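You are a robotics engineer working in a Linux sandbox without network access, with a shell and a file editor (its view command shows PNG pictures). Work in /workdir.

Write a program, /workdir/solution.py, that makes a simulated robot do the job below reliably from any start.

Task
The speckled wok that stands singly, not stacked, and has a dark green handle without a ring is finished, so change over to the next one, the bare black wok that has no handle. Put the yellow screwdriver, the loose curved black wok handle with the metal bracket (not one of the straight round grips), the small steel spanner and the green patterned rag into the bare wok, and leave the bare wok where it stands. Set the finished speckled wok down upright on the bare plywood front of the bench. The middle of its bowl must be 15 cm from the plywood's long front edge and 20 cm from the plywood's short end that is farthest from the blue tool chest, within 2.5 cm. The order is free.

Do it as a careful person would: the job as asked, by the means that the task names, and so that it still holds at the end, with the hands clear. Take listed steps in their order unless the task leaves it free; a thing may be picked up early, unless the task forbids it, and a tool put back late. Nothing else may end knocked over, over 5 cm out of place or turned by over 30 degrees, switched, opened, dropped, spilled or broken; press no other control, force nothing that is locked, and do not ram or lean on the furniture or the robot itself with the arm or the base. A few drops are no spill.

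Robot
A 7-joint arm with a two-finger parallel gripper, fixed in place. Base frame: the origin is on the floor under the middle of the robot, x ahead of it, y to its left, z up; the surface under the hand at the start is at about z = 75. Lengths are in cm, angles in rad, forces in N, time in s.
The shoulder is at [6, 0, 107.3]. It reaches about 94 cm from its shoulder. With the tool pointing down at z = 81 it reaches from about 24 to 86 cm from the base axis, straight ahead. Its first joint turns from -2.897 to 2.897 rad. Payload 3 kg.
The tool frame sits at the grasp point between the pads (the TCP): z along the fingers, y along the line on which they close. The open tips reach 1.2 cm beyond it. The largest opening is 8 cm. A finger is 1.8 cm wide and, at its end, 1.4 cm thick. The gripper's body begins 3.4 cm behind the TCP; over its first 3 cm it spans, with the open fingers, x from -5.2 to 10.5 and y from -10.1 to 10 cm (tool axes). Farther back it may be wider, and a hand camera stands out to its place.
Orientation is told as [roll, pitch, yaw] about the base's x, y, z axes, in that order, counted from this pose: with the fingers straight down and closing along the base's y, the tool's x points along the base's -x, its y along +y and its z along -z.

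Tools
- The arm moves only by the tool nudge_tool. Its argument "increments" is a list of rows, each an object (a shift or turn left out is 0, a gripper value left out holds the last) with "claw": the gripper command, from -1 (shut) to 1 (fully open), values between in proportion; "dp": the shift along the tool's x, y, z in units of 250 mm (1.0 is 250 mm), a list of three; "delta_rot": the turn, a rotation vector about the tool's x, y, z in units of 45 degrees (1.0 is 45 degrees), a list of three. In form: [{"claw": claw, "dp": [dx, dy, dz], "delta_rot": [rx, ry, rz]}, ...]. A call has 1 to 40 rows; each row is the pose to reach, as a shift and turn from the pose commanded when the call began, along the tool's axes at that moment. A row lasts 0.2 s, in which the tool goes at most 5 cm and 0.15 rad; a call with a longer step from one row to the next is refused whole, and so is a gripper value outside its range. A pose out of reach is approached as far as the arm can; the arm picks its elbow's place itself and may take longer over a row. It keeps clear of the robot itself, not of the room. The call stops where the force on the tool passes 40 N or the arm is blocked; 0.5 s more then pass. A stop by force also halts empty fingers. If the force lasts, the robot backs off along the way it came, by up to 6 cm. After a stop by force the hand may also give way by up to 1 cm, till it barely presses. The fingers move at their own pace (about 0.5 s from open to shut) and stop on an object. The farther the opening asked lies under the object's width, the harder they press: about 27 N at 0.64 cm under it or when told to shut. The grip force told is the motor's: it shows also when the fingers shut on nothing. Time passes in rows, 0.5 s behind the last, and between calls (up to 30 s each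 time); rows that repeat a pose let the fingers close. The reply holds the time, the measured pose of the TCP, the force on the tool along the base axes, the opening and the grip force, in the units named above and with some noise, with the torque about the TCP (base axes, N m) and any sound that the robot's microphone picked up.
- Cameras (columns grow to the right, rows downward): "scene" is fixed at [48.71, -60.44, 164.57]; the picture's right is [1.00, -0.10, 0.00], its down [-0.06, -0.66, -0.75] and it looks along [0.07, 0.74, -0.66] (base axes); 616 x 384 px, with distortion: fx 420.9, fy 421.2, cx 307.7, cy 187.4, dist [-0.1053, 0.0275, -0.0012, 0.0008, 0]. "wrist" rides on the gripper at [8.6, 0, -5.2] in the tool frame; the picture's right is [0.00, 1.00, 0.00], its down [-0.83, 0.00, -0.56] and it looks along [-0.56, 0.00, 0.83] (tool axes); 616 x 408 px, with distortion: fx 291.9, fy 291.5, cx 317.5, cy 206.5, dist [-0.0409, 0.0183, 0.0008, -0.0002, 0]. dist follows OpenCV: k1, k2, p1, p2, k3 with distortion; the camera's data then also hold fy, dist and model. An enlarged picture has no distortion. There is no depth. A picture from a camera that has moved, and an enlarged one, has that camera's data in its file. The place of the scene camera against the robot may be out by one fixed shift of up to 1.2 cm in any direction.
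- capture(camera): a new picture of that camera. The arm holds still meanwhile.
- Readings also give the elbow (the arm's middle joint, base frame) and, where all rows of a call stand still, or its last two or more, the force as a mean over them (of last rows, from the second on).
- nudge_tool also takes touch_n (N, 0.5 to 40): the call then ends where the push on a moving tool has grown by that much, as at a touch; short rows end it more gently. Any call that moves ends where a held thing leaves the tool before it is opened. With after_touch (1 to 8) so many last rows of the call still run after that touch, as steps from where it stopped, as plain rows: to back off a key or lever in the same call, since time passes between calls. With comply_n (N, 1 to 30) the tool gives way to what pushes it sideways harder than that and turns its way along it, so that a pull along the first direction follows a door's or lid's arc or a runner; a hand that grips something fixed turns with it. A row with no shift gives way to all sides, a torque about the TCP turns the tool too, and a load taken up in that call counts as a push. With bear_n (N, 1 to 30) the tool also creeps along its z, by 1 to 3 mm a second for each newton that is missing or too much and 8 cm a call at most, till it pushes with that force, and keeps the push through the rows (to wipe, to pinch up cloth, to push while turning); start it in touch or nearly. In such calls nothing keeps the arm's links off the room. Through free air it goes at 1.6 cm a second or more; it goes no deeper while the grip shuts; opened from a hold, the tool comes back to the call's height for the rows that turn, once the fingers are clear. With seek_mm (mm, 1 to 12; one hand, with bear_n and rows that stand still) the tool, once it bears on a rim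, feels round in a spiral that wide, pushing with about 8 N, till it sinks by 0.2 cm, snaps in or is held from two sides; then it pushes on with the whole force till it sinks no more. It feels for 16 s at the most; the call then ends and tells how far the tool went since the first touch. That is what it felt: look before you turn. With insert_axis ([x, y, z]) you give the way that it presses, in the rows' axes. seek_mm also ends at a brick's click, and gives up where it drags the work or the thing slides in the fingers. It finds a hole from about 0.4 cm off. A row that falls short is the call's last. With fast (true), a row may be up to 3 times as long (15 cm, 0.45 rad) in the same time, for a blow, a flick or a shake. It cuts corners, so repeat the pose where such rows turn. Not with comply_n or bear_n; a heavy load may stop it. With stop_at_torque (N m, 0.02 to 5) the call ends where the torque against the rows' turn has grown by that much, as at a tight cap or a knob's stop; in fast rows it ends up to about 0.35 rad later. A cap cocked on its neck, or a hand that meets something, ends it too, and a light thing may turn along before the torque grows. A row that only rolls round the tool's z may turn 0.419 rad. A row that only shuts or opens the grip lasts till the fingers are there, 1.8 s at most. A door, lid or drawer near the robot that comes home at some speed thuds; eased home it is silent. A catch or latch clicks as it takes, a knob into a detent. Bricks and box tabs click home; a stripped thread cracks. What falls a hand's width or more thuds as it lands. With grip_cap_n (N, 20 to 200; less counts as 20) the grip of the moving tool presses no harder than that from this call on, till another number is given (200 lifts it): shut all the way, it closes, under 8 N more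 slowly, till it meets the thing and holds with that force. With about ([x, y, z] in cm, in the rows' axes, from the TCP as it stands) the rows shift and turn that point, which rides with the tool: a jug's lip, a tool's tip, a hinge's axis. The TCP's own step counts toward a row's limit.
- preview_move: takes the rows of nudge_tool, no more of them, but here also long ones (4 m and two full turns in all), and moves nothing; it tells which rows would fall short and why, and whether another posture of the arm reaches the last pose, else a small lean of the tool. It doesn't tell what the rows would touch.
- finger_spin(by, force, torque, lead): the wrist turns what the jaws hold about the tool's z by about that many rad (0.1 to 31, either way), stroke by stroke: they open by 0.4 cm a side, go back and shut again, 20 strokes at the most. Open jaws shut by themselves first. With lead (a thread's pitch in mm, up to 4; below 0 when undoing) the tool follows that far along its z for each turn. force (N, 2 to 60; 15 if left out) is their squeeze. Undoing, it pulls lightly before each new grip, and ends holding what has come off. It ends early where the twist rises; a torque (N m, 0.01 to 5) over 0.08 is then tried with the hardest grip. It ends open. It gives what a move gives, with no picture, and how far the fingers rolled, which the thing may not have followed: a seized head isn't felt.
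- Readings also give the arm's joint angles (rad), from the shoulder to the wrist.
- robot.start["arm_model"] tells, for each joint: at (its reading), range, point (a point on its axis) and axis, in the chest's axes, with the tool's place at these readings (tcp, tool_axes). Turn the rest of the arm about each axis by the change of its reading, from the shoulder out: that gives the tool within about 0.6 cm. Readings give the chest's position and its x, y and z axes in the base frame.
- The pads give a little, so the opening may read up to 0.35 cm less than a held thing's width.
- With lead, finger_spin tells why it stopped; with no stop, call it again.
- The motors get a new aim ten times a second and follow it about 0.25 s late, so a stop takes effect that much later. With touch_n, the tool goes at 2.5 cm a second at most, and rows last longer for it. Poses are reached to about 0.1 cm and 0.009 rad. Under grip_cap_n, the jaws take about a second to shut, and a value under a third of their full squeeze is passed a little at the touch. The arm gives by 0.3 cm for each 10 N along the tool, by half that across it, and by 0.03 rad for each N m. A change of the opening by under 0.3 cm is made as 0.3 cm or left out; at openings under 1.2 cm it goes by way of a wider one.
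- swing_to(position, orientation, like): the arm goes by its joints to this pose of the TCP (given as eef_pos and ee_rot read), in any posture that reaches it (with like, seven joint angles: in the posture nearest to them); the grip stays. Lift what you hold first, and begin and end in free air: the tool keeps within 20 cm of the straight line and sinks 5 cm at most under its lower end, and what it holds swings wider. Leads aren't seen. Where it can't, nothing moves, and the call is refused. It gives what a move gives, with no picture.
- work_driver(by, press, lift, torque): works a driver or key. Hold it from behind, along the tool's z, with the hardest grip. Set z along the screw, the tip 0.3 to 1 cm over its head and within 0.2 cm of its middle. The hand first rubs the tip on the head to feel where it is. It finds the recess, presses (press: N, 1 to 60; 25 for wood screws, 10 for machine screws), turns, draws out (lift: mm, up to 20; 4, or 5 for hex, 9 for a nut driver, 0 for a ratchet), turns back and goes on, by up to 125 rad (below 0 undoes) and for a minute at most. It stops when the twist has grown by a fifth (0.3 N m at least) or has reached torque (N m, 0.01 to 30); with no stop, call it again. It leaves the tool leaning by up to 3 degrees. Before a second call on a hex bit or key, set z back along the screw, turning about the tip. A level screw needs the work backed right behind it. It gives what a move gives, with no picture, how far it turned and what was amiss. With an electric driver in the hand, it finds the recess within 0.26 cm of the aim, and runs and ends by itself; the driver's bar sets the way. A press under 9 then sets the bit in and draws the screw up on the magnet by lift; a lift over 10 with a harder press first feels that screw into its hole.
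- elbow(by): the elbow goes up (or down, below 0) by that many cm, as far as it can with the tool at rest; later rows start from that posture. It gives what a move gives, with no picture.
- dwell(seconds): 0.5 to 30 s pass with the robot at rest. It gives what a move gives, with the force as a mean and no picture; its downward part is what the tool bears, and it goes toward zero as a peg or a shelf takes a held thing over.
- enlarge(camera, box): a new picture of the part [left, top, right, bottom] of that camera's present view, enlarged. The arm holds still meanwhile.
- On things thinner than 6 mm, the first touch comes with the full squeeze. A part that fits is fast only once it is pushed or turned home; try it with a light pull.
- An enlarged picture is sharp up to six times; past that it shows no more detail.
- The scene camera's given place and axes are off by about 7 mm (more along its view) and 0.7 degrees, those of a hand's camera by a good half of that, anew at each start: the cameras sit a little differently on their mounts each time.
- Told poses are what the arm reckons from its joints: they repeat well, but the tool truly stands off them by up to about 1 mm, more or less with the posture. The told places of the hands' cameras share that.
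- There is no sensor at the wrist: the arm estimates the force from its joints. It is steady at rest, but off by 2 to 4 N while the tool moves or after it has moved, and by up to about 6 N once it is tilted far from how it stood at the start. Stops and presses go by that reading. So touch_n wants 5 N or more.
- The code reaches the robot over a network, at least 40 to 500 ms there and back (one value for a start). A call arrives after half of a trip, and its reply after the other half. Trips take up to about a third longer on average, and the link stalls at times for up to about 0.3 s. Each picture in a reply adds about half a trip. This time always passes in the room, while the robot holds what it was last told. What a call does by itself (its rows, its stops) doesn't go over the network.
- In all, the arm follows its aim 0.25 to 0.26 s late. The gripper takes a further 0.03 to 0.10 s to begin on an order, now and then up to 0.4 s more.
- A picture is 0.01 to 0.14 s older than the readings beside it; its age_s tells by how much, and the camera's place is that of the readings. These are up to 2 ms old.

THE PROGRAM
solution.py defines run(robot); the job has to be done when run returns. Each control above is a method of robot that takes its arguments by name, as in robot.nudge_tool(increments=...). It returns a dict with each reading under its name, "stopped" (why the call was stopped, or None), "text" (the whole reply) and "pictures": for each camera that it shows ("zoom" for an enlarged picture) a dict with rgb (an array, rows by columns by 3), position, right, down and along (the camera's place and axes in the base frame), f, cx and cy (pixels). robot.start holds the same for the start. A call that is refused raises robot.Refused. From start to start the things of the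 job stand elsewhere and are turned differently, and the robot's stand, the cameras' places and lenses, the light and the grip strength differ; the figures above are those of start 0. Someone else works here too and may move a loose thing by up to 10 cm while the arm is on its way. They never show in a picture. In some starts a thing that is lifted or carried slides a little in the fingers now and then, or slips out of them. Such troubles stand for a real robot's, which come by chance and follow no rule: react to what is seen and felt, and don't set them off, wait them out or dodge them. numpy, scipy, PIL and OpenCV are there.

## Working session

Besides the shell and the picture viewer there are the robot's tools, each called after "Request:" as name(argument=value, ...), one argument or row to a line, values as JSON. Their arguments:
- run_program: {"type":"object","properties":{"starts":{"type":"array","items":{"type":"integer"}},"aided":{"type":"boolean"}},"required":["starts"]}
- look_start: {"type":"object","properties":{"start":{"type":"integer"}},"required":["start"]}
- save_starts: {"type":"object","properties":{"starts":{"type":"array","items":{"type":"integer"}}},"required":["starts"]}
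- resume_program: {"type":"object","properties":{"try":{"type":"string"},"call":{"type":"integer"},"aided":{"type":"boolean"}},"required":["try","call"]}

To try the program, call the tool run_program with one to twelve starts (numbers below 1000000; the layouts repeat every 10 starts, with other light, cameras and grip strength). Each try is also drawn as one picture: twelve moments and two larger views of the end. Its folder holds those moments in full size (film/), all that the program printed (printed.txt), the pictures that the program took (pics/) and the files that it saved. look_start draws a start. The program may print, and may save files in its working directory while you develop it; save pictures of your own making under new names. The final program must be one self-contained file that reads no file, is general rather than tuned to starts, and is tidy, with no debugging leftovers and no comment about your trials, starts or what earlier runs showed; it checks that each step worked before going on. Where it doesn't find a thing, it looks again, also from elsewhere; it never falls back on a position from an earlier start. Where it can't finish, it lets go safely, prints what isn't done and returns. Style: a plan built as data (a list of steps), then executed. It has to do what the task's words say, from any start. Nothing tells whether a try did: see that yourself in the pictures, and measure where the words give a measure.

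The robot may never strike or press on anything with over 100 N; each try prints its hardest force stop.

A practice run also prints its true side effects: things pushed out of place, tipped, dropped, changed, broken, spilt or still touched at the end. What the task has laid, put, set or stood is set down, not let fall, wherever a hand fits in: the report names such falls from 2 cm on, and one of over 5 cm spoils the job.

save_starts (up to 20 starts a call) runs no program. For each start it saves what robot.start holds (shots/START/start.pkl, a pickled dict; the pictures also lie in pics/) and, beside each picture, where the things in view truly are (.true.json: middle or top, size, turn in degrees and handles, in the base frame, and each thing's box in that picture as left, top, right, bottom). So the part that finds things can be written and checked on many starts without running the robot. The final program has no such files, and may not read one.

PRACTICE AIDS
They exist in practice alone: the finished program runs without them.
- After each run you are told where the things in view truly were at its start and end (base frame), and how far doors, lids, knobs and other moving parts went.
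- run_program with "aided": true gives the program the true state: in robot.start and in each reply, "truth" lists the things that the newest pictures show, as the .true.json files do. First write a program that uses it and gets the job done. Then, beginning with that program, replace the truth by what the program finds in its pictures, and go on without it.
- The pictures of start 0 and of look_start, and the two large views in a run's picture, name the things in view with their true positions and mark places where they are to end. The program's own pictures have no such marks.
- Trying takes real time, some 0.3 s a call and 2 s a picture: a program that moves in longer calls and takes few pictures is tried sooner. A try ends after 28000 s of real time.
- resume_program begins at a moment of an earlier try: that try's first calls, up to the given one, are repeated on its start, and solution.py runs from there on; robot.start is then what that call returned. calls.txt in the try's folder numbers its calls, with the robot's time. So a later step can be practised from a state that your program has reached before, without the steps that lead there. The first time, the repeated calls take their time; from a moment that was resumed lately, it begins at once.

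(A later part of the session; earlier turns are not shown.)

View /workdir/out/m_scene_0.png

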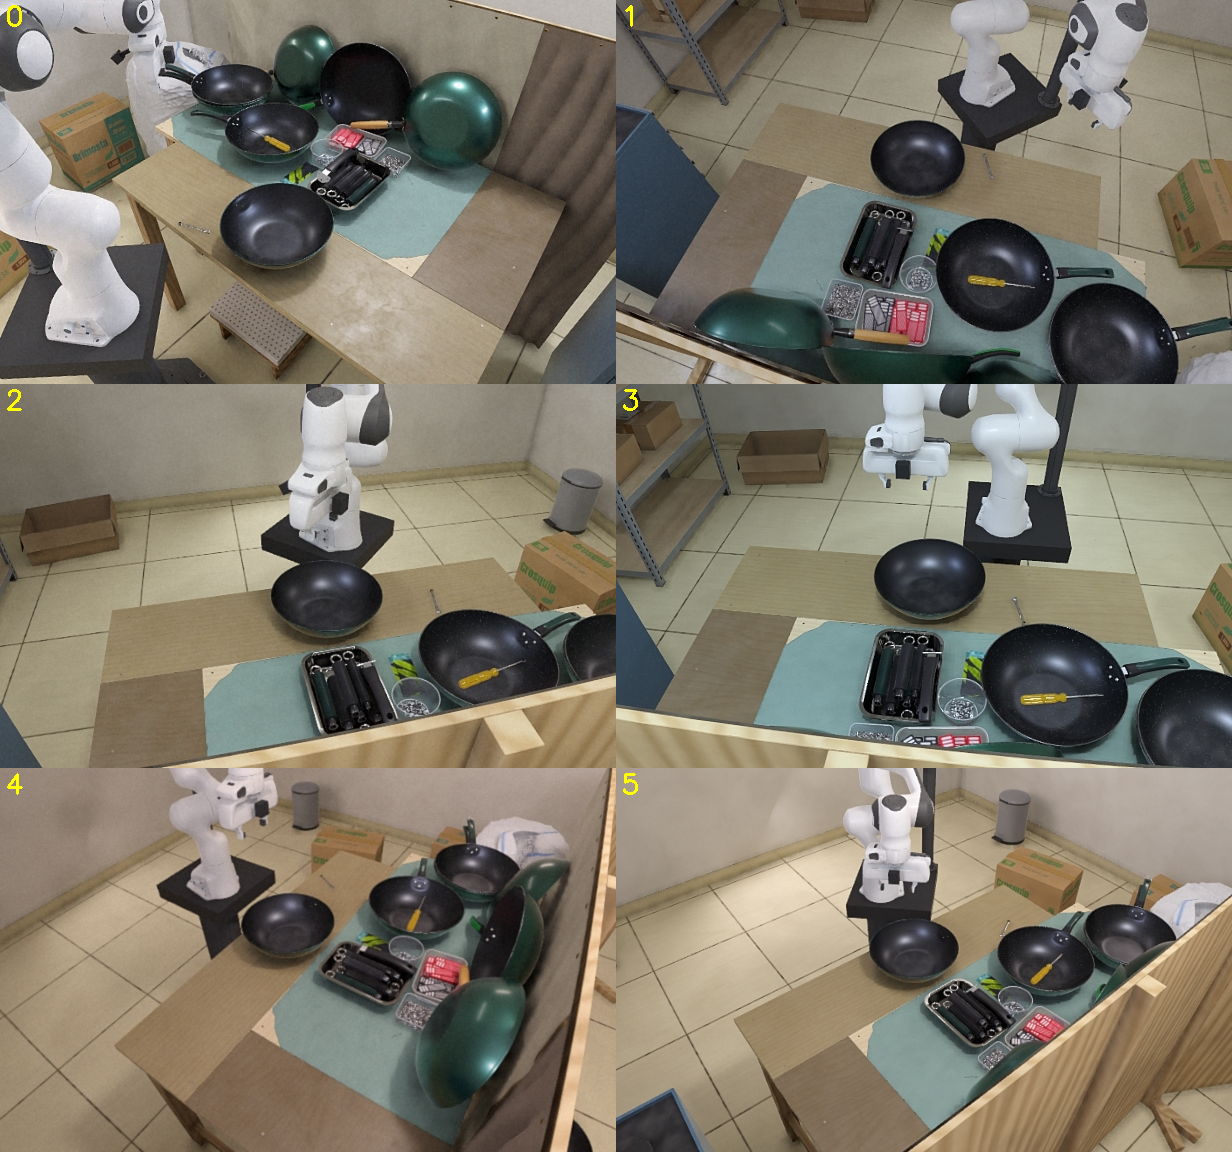

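View /workdir/out/m_scene_1.png

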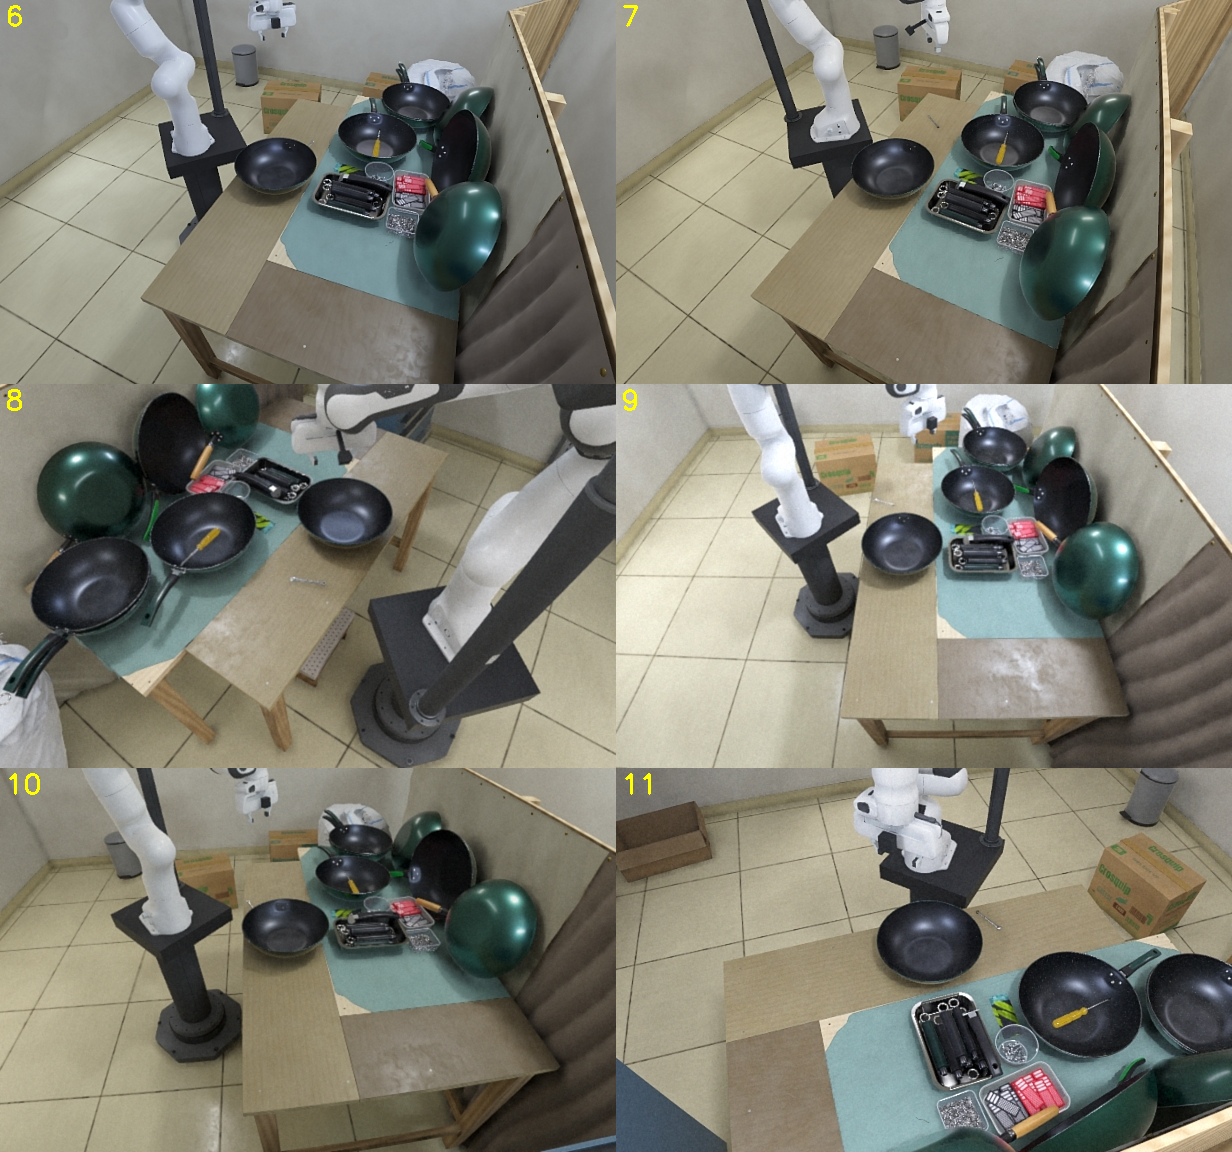

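View /workdir/out/m_wrist_0.png

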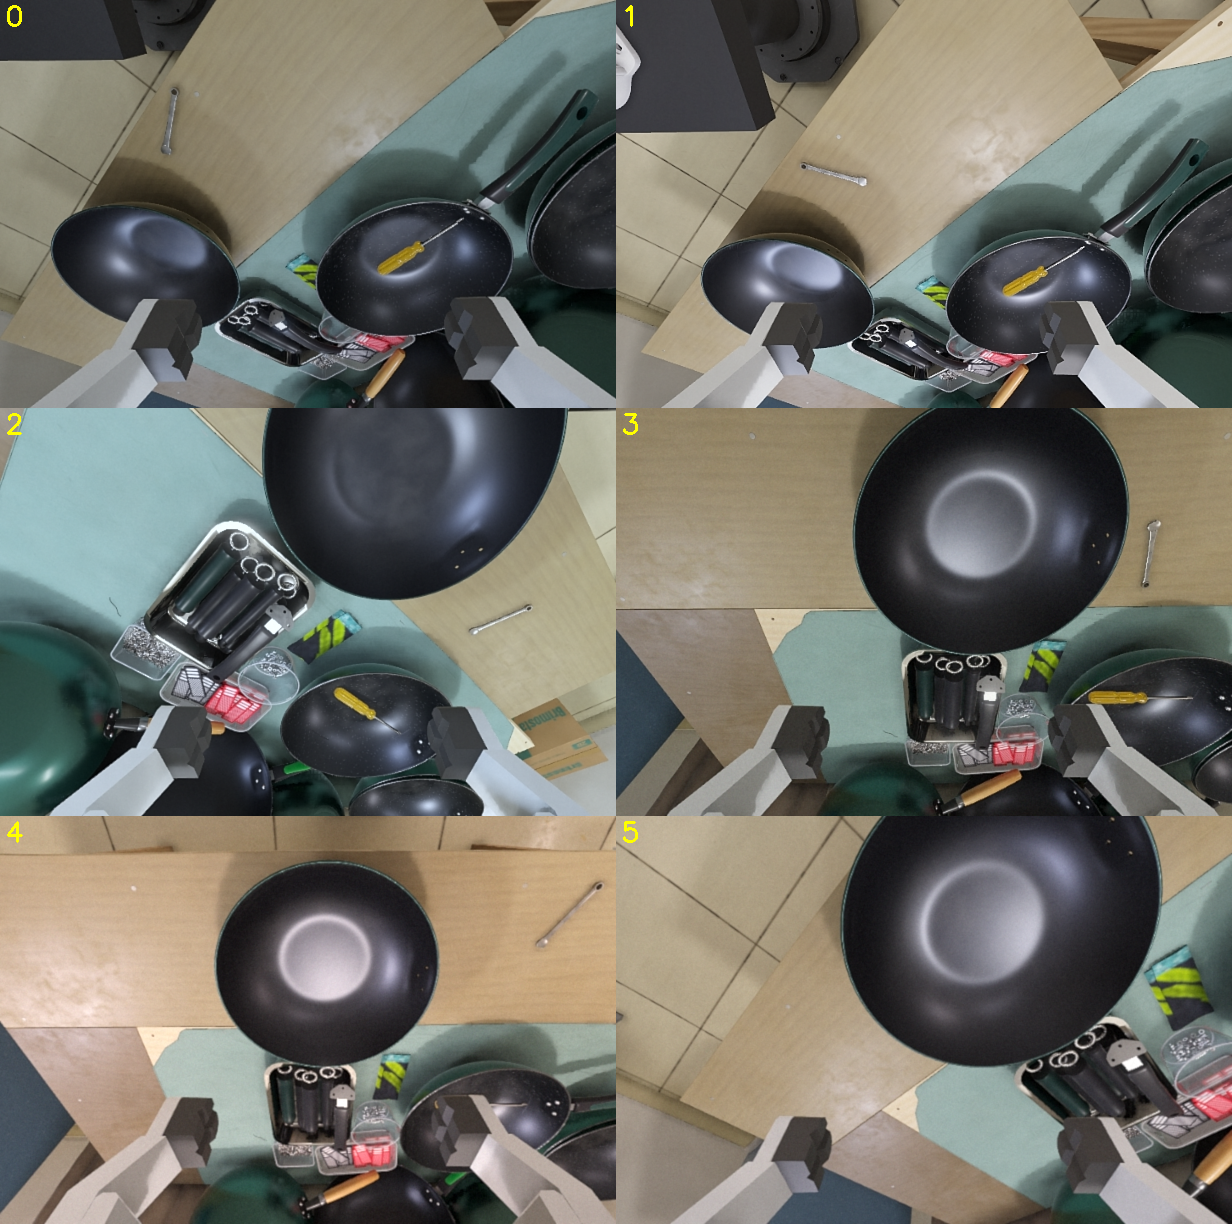

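View /workdir/out/m_wrist_1.png

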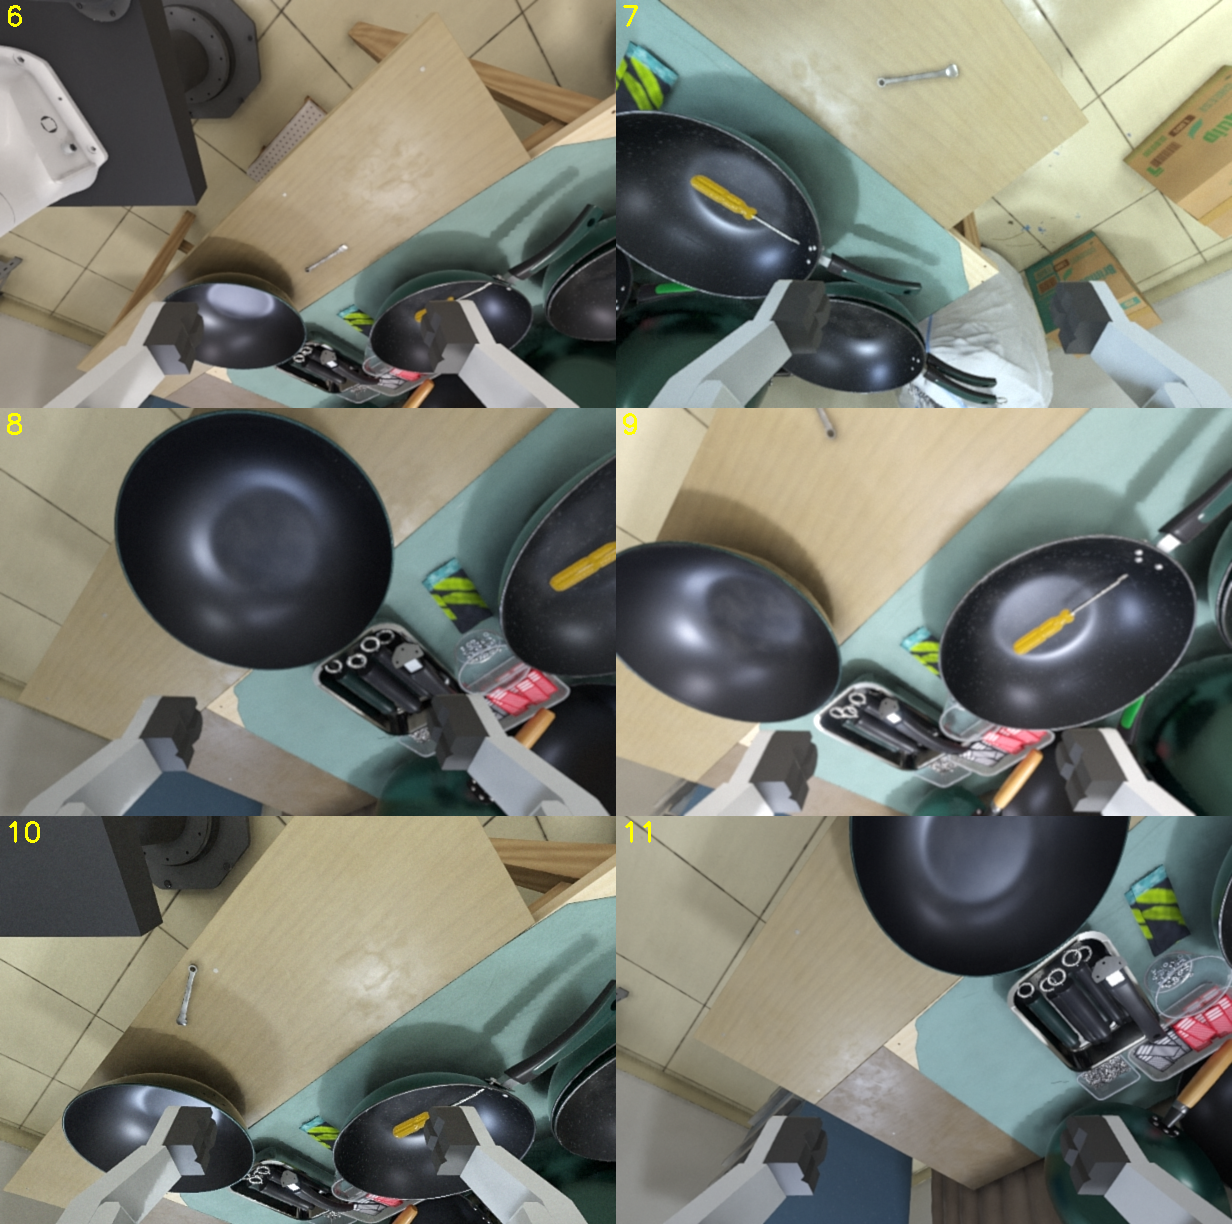

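```bash
cd /workdir; cat > dev/lib0.py <<'E'
import math, pickle
import numpy as np
from scipy.spatial.transform import Rotation as Rot
R0 = np.diag([-1.0, 1.0, -1.0])
def rot_of(e): return Rot.from_euler('xyz', e).as_matrix() @ R0
def down(yaw, pitch=0.0, roll=0.0): return rot_of([roll, pitch, yaw])
CAM = np.array([8.6, 0, -5.2])
class Arm:
    def __init__(s, robot):
        s.r = robot; s.take(robot.start); s.claw = s.last['opening']/4-1; s.shots=[]
    def take(s, rep):
        s.last = rep
        if 'eef_pos' in rep:
            s.p = np.array(rep['eef_pos'], float); s.R = rot_of(rep['ee_rot']); s.q=np.array(rep['joint angles'])
        return rep
    def rows(s, p, R, step, turn):
        d = s.R.T @ (np.array(p, float) - s.p); w = Rot.from_matrix(s.R.T @ R).as_rotvec()
        n = max(1, math.ceil(np.linalg.norm(d)/step), math.ceil(np.linalg.norm(w)/turn))
        return [dict(claw=float(s.claw), dp=list(d*(i+1)/n/25), delta_rot=list(w*(i+1)/n/(math.pi/4))) for i in range(n)]
    def go(s, p, R=None, step=4.0, turn=0.13, **kw):
        R = s.R if R is None else R
        while True:
            rows = s.rows(p, R, step, turn)
            rep = s.take(s.r.nudge_tool(increments=rows[:40], **kw))
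            if len(rows) <= 40 or rep['stopped']: break
        print('go', np.round(p,1), '->', np.round(s.p,2), rep['stopped'], 'F', rep['ft_force'], 'T', rep['wrist_torque'], 'open', rep['opening'], rep['grip_force'], 'q', np.round(s.q,2), 't', rep['t'])
        return rep
    def grip(s, opening, n=3, **kw):
        s.claw = opening/4-1
        rep = s.take(s.r.nudge_tool(increments=[dict(claw=float(s.claw))]*n, **kw))
        print('grip', opening, rep['opening'], rep['grip_force'], 'F', rep['ft_force'], 'T', rep['wrist_torque'], np.round(s.p,2))
        return rep
    def shot(s, name, cam='wrist', box=None):
        rep = s.r.capture(camera=cam) if box is None else s.r.enlarge(camera=cam, box=box)
        pic = list(rep['pictures'].values())[0]
        s.shots.append((name, pic, rep.get('truth'), s.p.copy(), s.R.copy()))
        return pic
    def save(s): pickle.dump(s.shots, open('shots.pkl', 'wb'))
def bench_of(truth):
    t = [x for x in truth if x['name'].startswith('plywood')][0]
    a = math.radians(t['yaw']); U = np.array([math.cos(a), math.sin(a), 0]); V = np.array([-U[1], U[0], 0])
    o = np.array([t['top'][0], t['top'][1], 0])
    return (lambda u, v, z: o + u*U + v*V + np.array([0, 0, z])), a + math.pi/2
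E
cat > dev/e1.py <<'E'
def run(robot):
    a = Arm(robot)
    print(robot.start['truth'] if 0 else list(robot.start))
    B, yaw = bench_of(robot.start['truth'])
    def look(name, u, v, z, pitch, dyaw=0, boxes=()):
        R = down(yaw+dyaw, pitch)
        a.go(B(u, v, z) - R @ CAM, R)
        a.shot(name)
        for b in boxes: a.shot(name+'z', box=b)
    rep = a.go(a.p + [0,0,3]); print(rep['text'], list(rep), list(rep['pictures']))
    look('top', -20, 5, 135, 0.45)
    look('tray', -8, 20, 112, 0.3, boxes=[[160,60,460,260]])
    look('tray2', -10, 10, 97, 0.0, boxes=[[160,60,460,260]])
    look('wok', -32, 22, 116, 0.3, boxes=[[160,60,460,260]])
    look('wok2', -45, 5, 100, 0.0, boxes=[[160,60,460,260]])
    look('corner', -45, -5, 120, 0.5)
    a.shot('scene', cam='scene')
    print(a.last['text'])
    a.save()
E
cat dev/lib0.py dev/e1.py > solution.py
```

```text
(no output)
```

Request:
run_program(
  starts=[3],
  aided=true,
)

```text
start 3: the program ran to its end; ended at 16 s after 18 calls; force stops 0; side effects: none; picture: runs/003_start3/film.png
truly, at the start (base frame, cm): screwdriver middle [74.2, 12.7, 77.3], turned 6.0 degrees; bare wok middle [42.5, -21.0, 79.1], turned -90.0 degrees; wok handle middle [75.6, -17.5, 80.2], turned -178.0 degrees; spanner middle [46.0, 3.9, 75.2], turned -165.0 degrees; speckled wok middle [73.7, 9.8, 79.4], turned -75.0 degrees; plywood bench front top [41.0, -20.5, 75.0], turned -90.0 degrees; patterned rag middle [68.1, -7.2, 75.2], its own corners [[61.3, -8.6, 75.5], [62.0, -5.0, 75.3], [74.4, -5.9, 75.3], [73.8, -9.5, 75.5]], 41% lying open; eye bolt middle [63.8, -23.8, 79.6], turned -90.0 degrees; eye bolt middle [63.0, -20.5, 79.1], turned -90.0 degrees; eye bolt middle [63.9, -28.8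, 77.0], turned -90.0 degrees; eye bolt middle [65.7, -25.5, 77.0], turned -90.0 degrees; eye bolt middle [65.1, -18.9, 77.0], turned -90.0 degrees; thick round grip middle [72.3, -23.8, 79.6], turned -90.0 degrees; thin round grip middle [71.5, -20.5, 79.1], turned -90.0 degrees
truly, at the end (base frame, cm): screwdriver middle [74.2, 12.7, 77.3], turned 6.0 degrees; bare wok middle [42.5, -21.0, 79.1], turned -90.0 degrees; wok handle middle [75.6, -17.5, 80.2], turned -178.0 degrees; spanner middle [46.0, 3.9, 75.2], turned -165.0 degrees; speckled wok middle [73.7, 9.8, 79.4], turned -75.0 degrees; plywood bench front top [41.0, -20.5, 75.0], turned -90.0 degrees; patterned rag middle [68.1, -7.2, 75.2], its own corners [[61.3, -8.6, 75.5], [62.0, -5.0, 75.3], [74.4, -5.9, 75.3], [73.8, -9.5, 75.5]], 41% lying open; wok handle middle [67.3, 32.9, 81.1], turned -74.0 degrees
['stopped', 'text', 't', 'eef_pos', 'ee_rot', 'ft_force', 'wrist_torque', 'opening', 'grip_force', 'joint angles', 'elbow', 'chest position', 'chest axes', 'truth', 'pictures', 'arm_model']
go [ 38.5 -27.1 111.6] -> [ 38.54 -27.1  111.64] None F [0.2, 0.4, 0.9] T [-0.01, 0.11, -0.1] open 8.0 0.0 q [ 0.19 -0.59 -0.76  2.36 -0.41  1.26 -0.34] t 0.8
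t: 0.8
eef_pos: [38.54, -27.1, 111.64]
ee_rot: [0.0, -0.002, 0.0]
ft_force: [0.2, 0.4, 0.9]
wrist_torque: [-0.01, 0.11, -0.1]
opening: 8.0
grip_force: 0.0
joint angles: [0.188, -0.588, -0.756, 2.36, -0.412, 1.258, -0.344]
elbow: [-5.3, -7.89, 136.92]
joints allow a turn about the tool's z of: [2.618, -3.84]
chest position: [0.02, 0.02, 107.32]
chest axes: [[1.0, 0.0, 0.0], [0.0, 1.0, 0.0], [0.0, 0.0, 1.0]] ['stopped', 'text', 't', 'eef_pos', 'ee_rot', 'ft_force', 'wrist_torque', 'opening', 'grip_force', 'joint angles', 'elbow', "joints allow a turn about the tool's z of", 'chest position', 'chest axes', 'truth', 'pictures'] []
go [ 51.5  -0.5 126.6] -> [ 51.44  -0.42 126.53] None F [-0.5, 0.0, -1.0] T [0.24, -0.06, -0.05] open 8.0 0.0 q [ 0.4   0.01 -0.41  1.51 -0.    2.08 -0.01] t 3.6
go [ 67.7 -12.5 104.5] -> [ 67.68 -12.5  104.43] None F [-1.3, 0.6, -1.4] T [0.11, -0.14, 0.0] open 8.0 0.1 q [ 0.21  0.52 -0.51  1.43  0.17  1.55 -0.31] t 6.0
go [ 59.6 -10.5  91.8] -> [ 59.74 -10.51  91.74] None F [-0.2, 0.5, -0.6] T [0.18, -0.03, 0.03] open 8.0 0.0 q [ 0.31  0.24 -0.5   2.22  0.18  0.7  -0.31] t 7.8
go [ 69.7  11.5 108.5] -> [ 69.56  11.51 108.53] None F [0.3, 0.5, -1.1] T [0.1, 0.07, -0.05] open 8.0 0.0 q [ 0.44  0.55 -0.4   1.25  0.22  1.68  0.06] t 10.5
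go [54.6 24.5 94.8] -> [54.59 24.4  94.75] None F [0.3, 0.7, -0.6] T [0.12, -0.17, -0.26] open 8.0 0.0 q [ 0.76  0.16 -0.3   2.22  0.06  0.77  0.42] t 12.9
go [ 41.1  24.5 111.3] -> [ 41.12  24.48 111.31] None F [0.3, 0.4, -1.9] T [0.19, 0.15, -0.14] open 8.0 0.2 q [ 0.76 -0.13 -0.25  2.07  0.21  1.63  0.48] t 15.1
t: 15.1
eef_pos: [41.12, 24.48, 111.31]
ee_rot: [0.005, 0.492, 0.003]
ft_force: [0.3, 0.4, -1.9]
wrist_torque: [0.19, 0.15, -0.14]
opening: 8.0
grip_force: 0.2
joint angles: [0.761, -0.126, -0.253, 2.068, 0.208, 1.627, 0.48]
elbow: [10.29, 1.2, 139.71]
joints allow a turn about the tool's z of: [1.571, -4.189]
chest position: [0.03, 0.02, 107.32]
chest axes: [[1.0, 0.0, -0.0001], [0.0, 1.0, 0.0], [0.0001, 0.0, 1.0]]
```

```bash
cd /workdir; ls -R runs/003_start3 | head -60; cat runs/003_start3/calls.txt | cut -c1-150 | head; cat > dev/sheet.py <<'E'
import sys, pickle, numpy as np, cv2
def sheet(ims, cols=2, w=616):
    ims=[cv2.resize(i,(w,int(round(i.shape[0]*w/i.shape[1]))),interpolation=cv2.INTER_AREA) for i in ims]
    h=max(i.shape[0] for i in ims)
    ims=[np.pad(i,((0,h-i.shape[0]),(0,0),(0,0))) for i in ims]
    while len(ims)%cols: ims.append(np.zeros_like(ims[0]))
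    return np.vstack([np.hstack(ims[i:i+cols]) for i in range(0,len(ims),cols)])
if __name__=='__main__':
    sh=pickle.load(open(sys.argv[1],'rb'))
    idx=[int(x) for x in sys.argv[2].split(',')] if len(sys.argv)>2 and sys.argv[2]!='all' else range(len(sh))
    ims=[]
    for i in idx:
        im=sh[i][1]['rgb'][:,:,::-1].copy(); print(i,sh[i][0],im.shape,{k:v for k,v in sh[i][1].items() if k in('f','cx','cy','dist')})
        cv2.putText(im,f'{i} {sh[i][0]}',(5,20),0,0.6,(0,255,255),2); ims.append(im)
    cv2.imwrite('out/s.png',sheet(ims,int(sys.argv[3]) if len(sys.argv)>3 else 2,int(sys.argv[4]) if len(sys.argv)>4 else 616))
E
python3 dev/sheet.py runs/003_start3/shots.pkl 0,1,2,3,4,5,6,9
```

```text
runs/003_start3:
calls.txt
film
film.png
pics
printed.txt
shots.pkl
solution.py

runs/003_start3/film:
00_0s.png
01_0s.png
02_6s.png
03_6s.png
04_6s.png
05_13s.png
06_13s.png
07_15s.png
08_15s.png
09_15s.png
10_16s.png
11_16s.png

runs/003_start3/pics:
000_scene.json
000_scene.png
000_wrist.json
000_wrist.png
003_wrist.json
003_wrist.png
006_wrist.json
006_wrist.png
007_zoom.json
007_zoom.png
009_wrist.json
009_wrist.png
010_zoom.json
010_zoom.png
012_wrist.json
012_wrist.png
013_zoom.json
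013_zoom.png
016_wrist.json
016_wrist.png
017_zoom.json
017_zoom.png
019_wrist.json
019_wrist.png
020_scene.json
020_scene.png
1 0.8 s nudge_tool
2 3.6 s nudge_tool
3 3.7 s capture
4 6.0 s nudge_tool
5 6.2 s capture
6 6.3 s enlarge
7 7.8 s nudge_tool
8 8.0 s capture
9 8.2 s enlarge
10 10.5 s nudge_tool
0 top (408, 616, 3) {'f': 291.9, 'cx': 317.5, 'cy': 206.5, 'dist': array([-0.0409,  0.0183,  0.0008, -0.0002,  0.    ])}
1 tray (408, 616, 3) {'f': 291.9, 'cx': 317.5, 'cy': 206.5, 'dist': array([-0.0409,  0.0183,  0.0008, -0.0002,  0.    ])}
2 trayz (411, 616, 3) {'f': 589.0, 'cx': 323.4, 'cy': 301.5}
3 tray2 (408, 616, 3) {'f': 291.9, 'cx': 317.5, 'cy': 206.5, 'dist': array([-0.0409,  0.0183,  0.0008, -0.0002,  0.    ])}
4 tray2z (411, 616, 3) {'f': 589.0, 'cx': 323.4, 'cy': 301.5}
5 wok (408, 616, 3) {'f': 291.9, 'cx': 317.5, 'cy': 206.5, 'dist': array([-0.0409,  0.0183,  0.0008, -0.0002,  0.    ])}
6 wokz (411, 616, 3) {'f': 589.0, 'cx': 323.4, 'cy': 301.5}
9 corner (408, 616, 3) {'f': 291.9, 'cx': 317.5, 'cy': 206.5, 'dist': array([-0.0409,  0.0183,  0.0008, -0.0002,  0.    ])}
```

View /workdir/out/s.png

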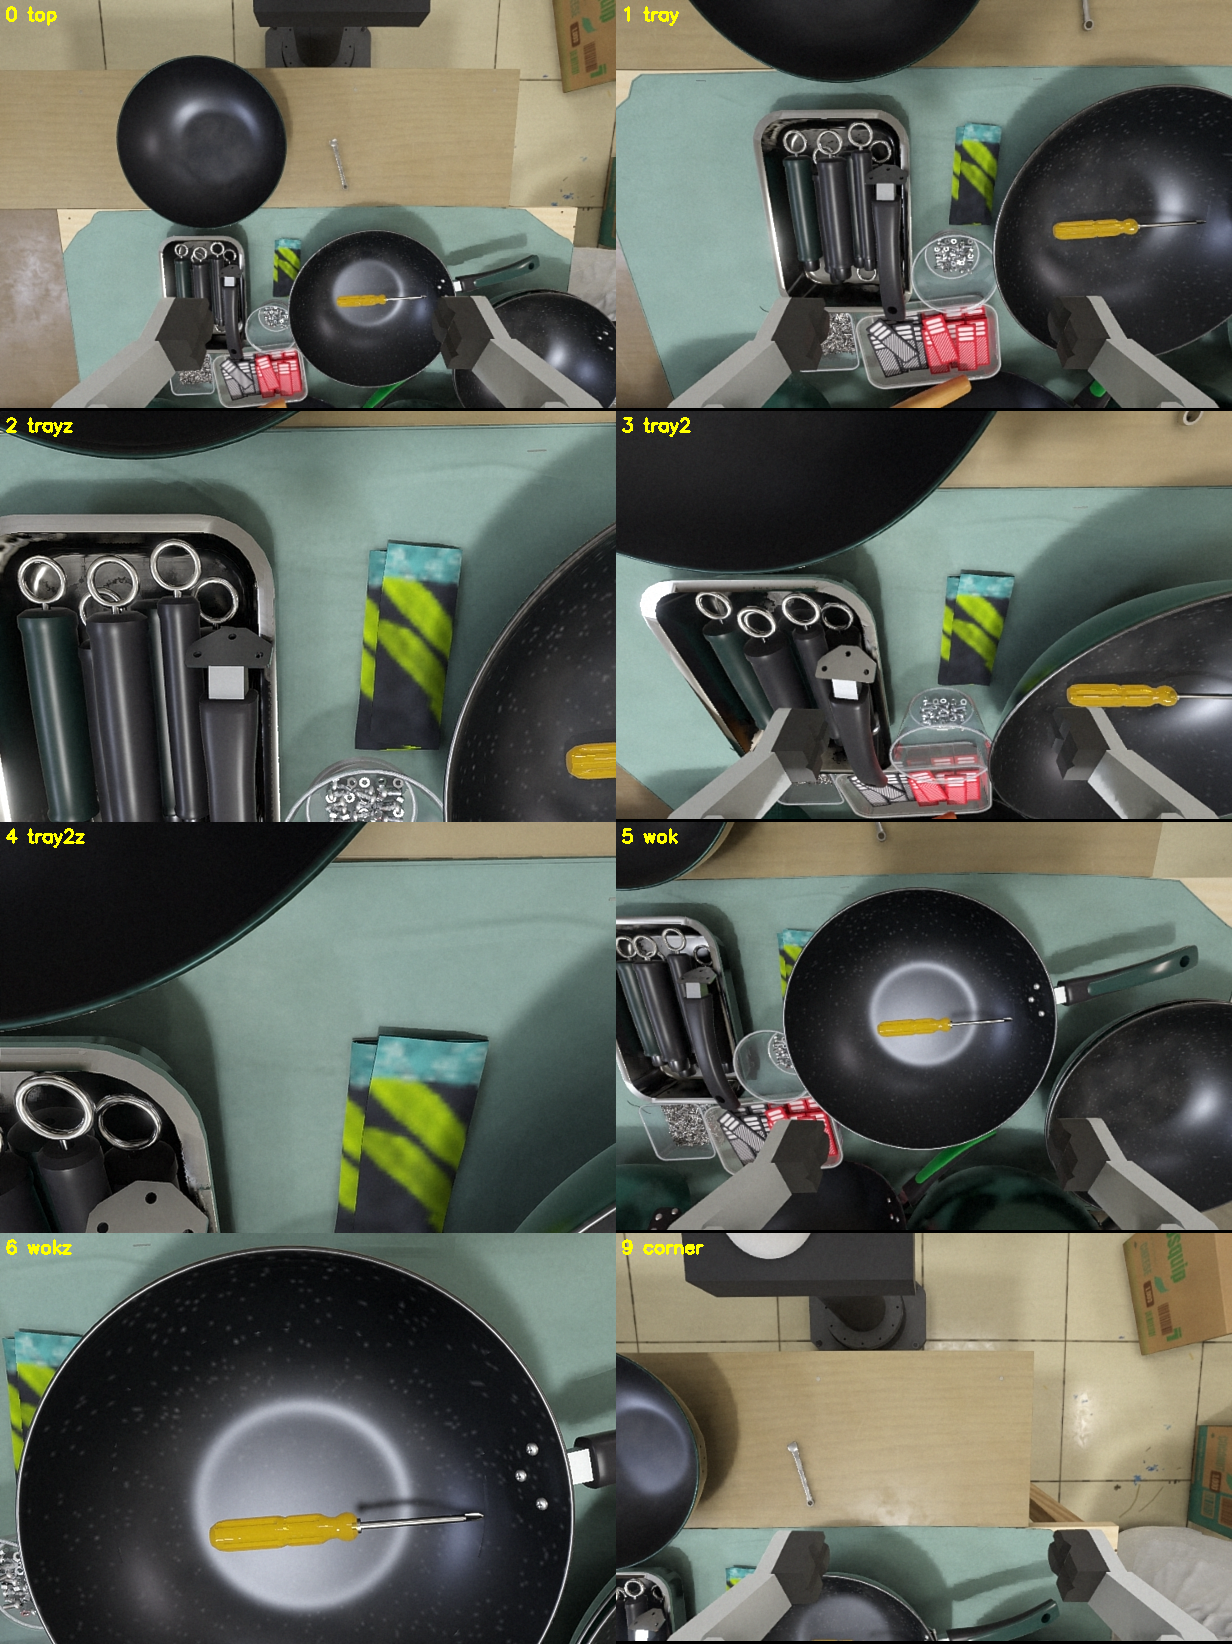

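```bash
cd /workdir; cat > dev/e2.py <<'E'
def frame(z, y):
    z = np.array(z, float); z /= np.linalg.norm(z); y = np.array(y, float); y -= z*(y@z); y /= np.linalg.norm(y)
    return np.column_stack([np.cross(y, z), y, z])
def tr(a, names, cam='scene'):
    a.shot('t', cam=cam)
    out = {}
    for t in a.shots[-1][2]:
        if t['name'] in names: print('   ', {k: v for k, v in t.items() if k not in ('box', 'size')}); out[t['name']] = t
    return out
def run(robot):
    a = Arm(robot)
    B, yaw = bench_of(robot.start['truth'])
    T = {t['name']: t for t in robot.start['truth']}
    bw = np.array(T['bare wok']['centre'])
    # screwdriver
    s = T['screwdriver']; h = np.array(s['handles'][0]); d = np.array(s['centre']) - h; d /= np.linalg.norm(d)
    g = h + d*1.5
    R = down(math.atan2(d[1], d[0]) + math.pi)
    a.grip(5)
    a.go([g[0], g[1], 100], R); a.go(g + [0, 0, 4]); a.shot('pre')
    a.go(g + [0, 0, 0.0], step=1, touch_n=8); a.grip(0); a.shot('held')
    a.go([g[0], g[1], 95], step=3); a.shot('held'); tr(a, ['screwdriver', 'speckled wok'])
    a.go([bw[0], bw[1], 95], R); a.go([bw[0], bw[1], 80]); a.go([bw[0], bw[1], 75], step=1, touch_n=6); tr(a, ['screwdriver', 'bare wok'])
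    a.grip(4); a.go([bw[0], bw[1], 95]); tr(a, ['screwdriver', 'bare wok'])
    # spanner
    s = T['spanner']; g = np.array(s['centre']); R = down(math.radians(s['yaw']) + math.pi)
    a.go([g[0], g[1], 95], R); a.go(g + [0, 0, 3]); a.shot('pre')
    a.go(g + [0, 0, 0.0], step=0.5, touch_n=6); a.go(a.p + [0, 0, 0.15]); a.grip(0); a.shot('held')
    a.go([g[0], g[1], 95], step=3); a.shot('held'); tr(a, ['spanner'])
    a.go([bw[0], bw[1]+4, 95], R); a.go([bw[0], bw[1]+4, 82]); a.go([bw[0], bw[1]+4, 75], step=1, touch_n=6); tr(a, ['spanner', 'bare wok'])
    a.grip(3); a.go([bw[0], bw[1], 95]); tr(a, ['spanner', 'screwdriver', 'bare wok'])
    a.save()
E
cat dev/lib0.py dev/e2.py > solution.py
```

```text
(no output)
```

Request:
run_program(
  starts=[3],
  aided=true,
)

```text
start 3: the program ran to its end; ended at 44 s after 34 calls; force stops 0; side effects: none; picture: runs/004_start3/film.png
truly, at the start (base frame, cm): screwdriver middle [74.2, 12.7, 77.3], turned 6.0 degrees; bare wok middle [42.5, -21.0, 79.1], turned -90.0 degrees; wok handle middle [75.6, -17.5, 80.2], turned -178.0 degrees; spanner middle [46.0, 3.9, 75.2], turned -165.0 degrees; speckled wok middle [73.7, 9.8, 79.4], turned -75.0 degrees; plywood bench front top [41.0, -20.5, 75.0], turned -90.0 degrees; patterned rag middle [68.1, -7.2, 75.2], its own corners [[61.3, -8.6, 75.5], [62.0, -5.0, 75.3], [74.4, -5.9, 75.3], [73.8, -9.5, 75.5]], 41% lying open; eye bolt middle [63.8, -23.8, 79.6], turned -90.0 degrees; eye bolt middle [63.0, -20.5, 79.1], turned -90.0 degrees; eye bolt middle [63.9, -28.8, 77.0], turned -90.0 degrees; eye bolt middle [65.7, -25.5, 77.0], turned -90.0 degrees; eye bolt middle [65.1, -18.9, 77.0], turned -90.0 degrees; thick round grip middle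 [72.3, -23.8, 79.6], turned -90.0 degrees; thin round grip middle [71.5, -20.5, 79.1], turned -90.0 degrees
truly, at the end (base frame, cm): screwdriver middle [42.2, -17.6, 77.8], turned 9.0 degrees; bare wok middle [42.5, -21.0, 79.1], turned -90.0 degrees; wok handle middle [75.6, -17.5, 80.2], turned -178.0 degrees; spanner middle [44.1, -17.9, 78.0], turned -151.0 degrees; speckled wok middle [73.7, 9.8, 79.4], turned -75.0 degrees; plywood bench front top [41.0, -20.5, 75.0], turned -90.0 degrees; patterned rag middle [68.1, -7.2, 75.2], its own corners [[61.3, -8.6, 75.5], [62.0, -5.0, 75.3], [74.4, -5.9, 75.3], [73.8, -9.5, 75.5]], 41% lying open; eye bolt middle [63.0, -20.5, 79.1], turned -90.0 degrees; eye bolt middle [63.8, -23.8, 79.6], turned -90.0 degrees; eye bolt middle [63.9, -28.8, 77.0], turned -90.0 degrees; eye bolt middle [65.7, -25.5, 77.0], turned -90.0 degrees; thin round grip middle [71.5, -20.5, 79.1], turned -90.0 degrees; thick round grip middle [72.3, -23.8, 79.6], turned -90.0 degrees; eyeless round grip middle [72.0, -22.2, 77.0], turned -90.0 degrees; steel tray middle [72.5, -23.8, 77.2], turned -90.0 degrees; thick round grip middle [72.5, -28.8, 77.0], turned -90.0 degrees
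78.2] -> [45.97  3.97 78.27] None F [0.8, -0.5, -0.4] T [0.19, 0.04, -0.21] open 3.96 0.0 q [ 0.73  0.34 -0.49  2.65  0.69  0.25 -0.67] t 28.4
go [46.   3.9 75.2] -> [45.94  3.93 76.22] stopped in row 6: the force on the tool changed by as much as was asked; the commanded pose now lies on the row's line, as far along as the tool got F [-1.1, 1.0, 1.0] T [0.1, -0.26, -0.04] open 3.96 0.1 q [ 0.67  0.41 -0.4   2.61  0.81  0.22 -0.77] t 30.6
go [45.9  3.9 76.4] -> [45.96  3.92 76.38] None F [-0.6, 1.1, 0.1] T [0.08, -0.29, -0.02] open 3.96 0.1 q [ 0.67  0.4  -0.41  2.62  0.8   0.22 -0.76] t 31.4
grip 0 0.64 43.8 F [-0.5, 1.0, 0.0] T [0.07, -0.29, -0.02] [45.95  3.92 76.37]
go [46.   3.9 95. ] -> [45.98  3.85 95.01] None F [-0.5, 0.3, -1.5] T [0.18, -0.02, -0.21] open 0.62 44.3 q [ 0.9  -0.35 -0.84  2.67 -0.38  0.74  0.12] t 35.1
    {'name': 'spanner', 'centre': [46.0, 3.8, 93.7], 'yaw': -164.0, 'tilt': 6, 'foot_top_z': [92.9, 94.5], 'handles': [[46.0, 3.8, 93.7]]}
go [ 42.5 -17.   95. ] -> [ 42.55 -17.01  94.93] None F [0.9, 0.1, 0.0] T [0.08, 0.13, 0.06] open 0.62 44.1 q [ 0.62 -0.48 -1.1   2.65 -0.59  0.81 -0.27] t 37.3
go [ 42.5 -17.   82. ] -> [ 42.49 -16.97  81.97] None F [0.6, -0.3, -0.4] T [0.02, 0.0, -0.09] open 0.62 44.1 q [ 1.55 -0.34 -2.14  2.66 -0.77  0.4  -0.15] t 38.8
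go [ 42.5 -17.   75. ] -> [ 42.51 -16.97  80.42] stopped in row 3: the force on the tool changed by as much as was asked; the commanded pose now lies on the row's line, as far along as the tool got F [0.7, 0.0, -0.3] T [0.11, 0.13, 0.09] open 0.62 44.0 q [ 1.64 -0.39 -2.25  2.64 -0.87  0.39 -0.08] t 40.4
    {'name': 'bare wok', 'centre': [42.5, -21.0, 79.1], 'yaw': -90.0, 'tilt': 0, 'foot_top_z': [75.0, 83.2]}
    {'name': 'spanner', 'centre': [42.6, -17.0, 79.2], 'yaw': -164.0, 'tilt': 6, 'foot_top_z': [78.4, 80.0], 'handles': [[42.5, -17.0, 79.2]]}
grip 3 3.04 0.1 F [0.7, -0.1, -0.1] T [0.09, 0.15, 0.06] [ 42.52 -16.99  80.45]
go [ 42.5 -21.   95. ] -> [ 42.44 -20.93  94.96] None F [0.3, 0.2, -0.5] T [0.29, 0.16, -0.09] open 3.04 0.0 q [ 0.63 -0.45 -1.19  2.6  -0.58  0.81 -0.36] t 43.6
    {'name': 'screwdriver', 'centre': [42.2, -17.6, 77.8], 'yaw': 9.0, 'tilt': 100, 'foot_top_z': [74.9, 80.8], 'handles': [[42.7, -22.6, 77.0]]}
    {'name': 'bare wok', 'centre': [42.5, -21.0, 79.1], 'yaw': -90.0, 'tilt': 0, 'foot_top_z': [75.0, 83.2]}
    {'name': 'spanner', 'centre': [44.1, -17.9, 78.0], 'yaw': -151.0, 'tilt': 30, 'foot_top_z': [75.5, 80.6], 'handles': [[44.0, -17.9, 78.1]]}
```

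```bash
cd /workdir; head -c 3500 runs/004_start3/printed.txt; python3 dev/sheet.py runs/004_start3/shots.pkl 0,1,2,3,6,7,8,11 2 560 >/dev/null
```

```text
grip 5 5.0 0.0 F [0.1, -0.2, 0.1] T [0.0, 0.02, 0.01] [ 38.56 -27.06 108.64]
go [ 74.6   9.2 100. ] -> [74.49  9.28 99.95] None F [0.0, 1.2, -0.5] T [-0.1, 0.09, 0.05] open 5.0 0.0 q [ 0.49  0.55 -0.44  1.54  0.25  1.12  1.46] t 4.9
go [74.6  9.2 80.9] -> [74.61  9.12 81.03] None F [0.8, 0.2, 0.3] T [0.05, 0.2, -0.05] open 5.0 0.0 q [ 0.43  0.82 -0.34  1.59  0.35  0.79  1.4 ] t 6.5
go [74.6  9.2 76.9] -> [74.56  9.22 76.93] None F [0.6, 1.1, -0.1] T [0.11, -0.03, -0.18] open 5.0 0.0 q [ 0.41  0.9  -0.32  1.57  0.37  0.74  1.39] t 9.0
grip 0 2.06 44.4 F [0.4, 0.4, 0.3] T [0.13, 0.04, -0.15] [74.54  9.2  76.81]
go [74.6  9.2 95. ] -> [74.46  9.16 95.07] None F [-0.8, 1.4, -1.4] T [-0.03, -0.11, 0.02] open 2.06 43.9 q [ 0.46  0.59 -0.4   1.59  0.26  1.02  1.45] t 12.7
    {'name': 'screwdriver', 'centre': [74.1, 12.7, 95.6], 'yaw': 6.0, 'tilt': 96, 'foot_top_z': [93.5, 97.7], 'handles': [[74.6, 7.6, 95.0]]}
    {'name': 'speckled wok', 'centre': [73.7, 9.8, 79.4], 'yaw': -75.0, 'tilt': 0, 'foot_top_z': [75.0, 83.8]}
go [ 42.5 -21.   95. ] -> [ 42.44 -20.92  94.76] None F [0.9, 0.4, -0.7] T [0.06, 0.04, 0.01] open 2.06 44.0 q [ 0.22 -0.25 -0.77  2.63 -0.26  0.71  1.14] t 15.9
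go [ 42.5 -21.   80. ] -> [ 42.56 -21.    80.03] None F [0.1, 0.1, -0.9] T [0.17, 0.06, -0.1] open 2.06 43.7 q [ 0.15  0.31 -0.56  2.61  0.58  0.3   0.52] t 17.3
go [ 42.5 -21.   75. ] -> [ 42.52 -20.97  77.09] stopped in row 5: the force on the tool changed by as much as was asked; the commanded pose now lies on the row's line, as far along as the tool got F [0.1, 0.2, 1.5] T [0.19, 0.06, -0.01] open 2.06 43.9 q [ 0.03  0.4  -0.42  2.57  0.72  0.26  0.41] t 19.5
    {'name': 'screwdriver', 'centre': [42.1, -17.4, 78.0], 'yaw': 6.0, 'tilt': 101, 'foot_top_z': [75.1, 80.8], 'handles': [[42.6, -22.4, 77.0]]}
    {'name': 'bare wok', 'centre': [42.5, -21.0, 79.1], 'yaw': -90.0, 'tilt': 0, 'foot_top_z': [75.0, 83.2]}
grip 4 3.96 0.0 F [-0.4, 1.2, -0.1] T [0.14, 0.02, 0.07] [ 42.52 -20.96  77.09]
go [ 42.5 -21.   95. ] -> [ 42.55 -21.01  94.97] None F [0.4, 1.1, -1.0] T [0.13, -0.12, -0.13] open 3.96 0.1 q [ 0.29 -0.27 -0.84  2.62 -0.3   0.72  1.17] t 23.2
    {'name': 'screwdriver', 'centre': [42.1, -17.5, 78.0], 'yaw': 6.0, 'tilt': 100, 'foot_top_z': [75.1, 80.8], 'handles': [[42.6, -22.5, 77.0]]}
    {'name': 'bare wok', 'centre': [42.5, -21.0, 79.1], 'yaw': -90.0, 'tilt': 0, 'foot_top_z': [75.0, 83.2]}
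go [46.   3.9 95. ] -> [46.04  3.87 95.  ] None F [-0.3, 0.2, 0.3] T [0.2, -0.02, 0.01] open 3.96 0.0 q [ 0.84 -0.32 -0.77  2.68 -0.34  0.73  0.08] t 26.8
go [46.   3.9 78.2] -> [45.97  3.97 78.27] None F [0.8, -0.5, -0.4] T [0.19, 0.04, -0.21] open 3.96 0.0 q [ 0.73  0.34 -0.49  2.65  0.69  0.25 -0.67] t 28.4
go [46.   3.9 75.2] -> [45.94  3.93 76.22] stopped in row 6: the force on the tool changed by as much as was asked; the commanded pose now lies on the row's line, as far along as the tool got F [-1.1, 1.0, 1.0] T [0.1, -0.26, -0.04] open 3.96 0.1 q [ 0.67  0.41 -0.4   2.61  0.81  0.22 -0.77] t 30.6
go [45.9  3.9 76.4] -> [45.96  3.92 76.38] None F [-0.6, 1.1, 0.1] T [0.08, -0.29, -0.02] open 3.96 0.1 q [ 0.67  0.4  -0.41  2.62  0.8   0.22 -0.76] t 31.4
grip 0 0.64 43.8 F [-0.5, 1.0, 0.0] T [0.07, -0.29, -0.02] [45.95  3.92 76.37]
go [46.   3.9 95. ] -> [45.98  3.85 95.01] None F [-0.5, 0.3, -1.5] T [0.18, -0.02, -0.21] open 0.62 44.3 q [ 0.9  -0.35 -0.84  2.67 -0.38  0.74  0.12] t 35.1
    {'name': 'spanner', 'centre': [46.0, 3.8, 93.7], 'yaw': -164.0, 'tilt': 6, 'f
```

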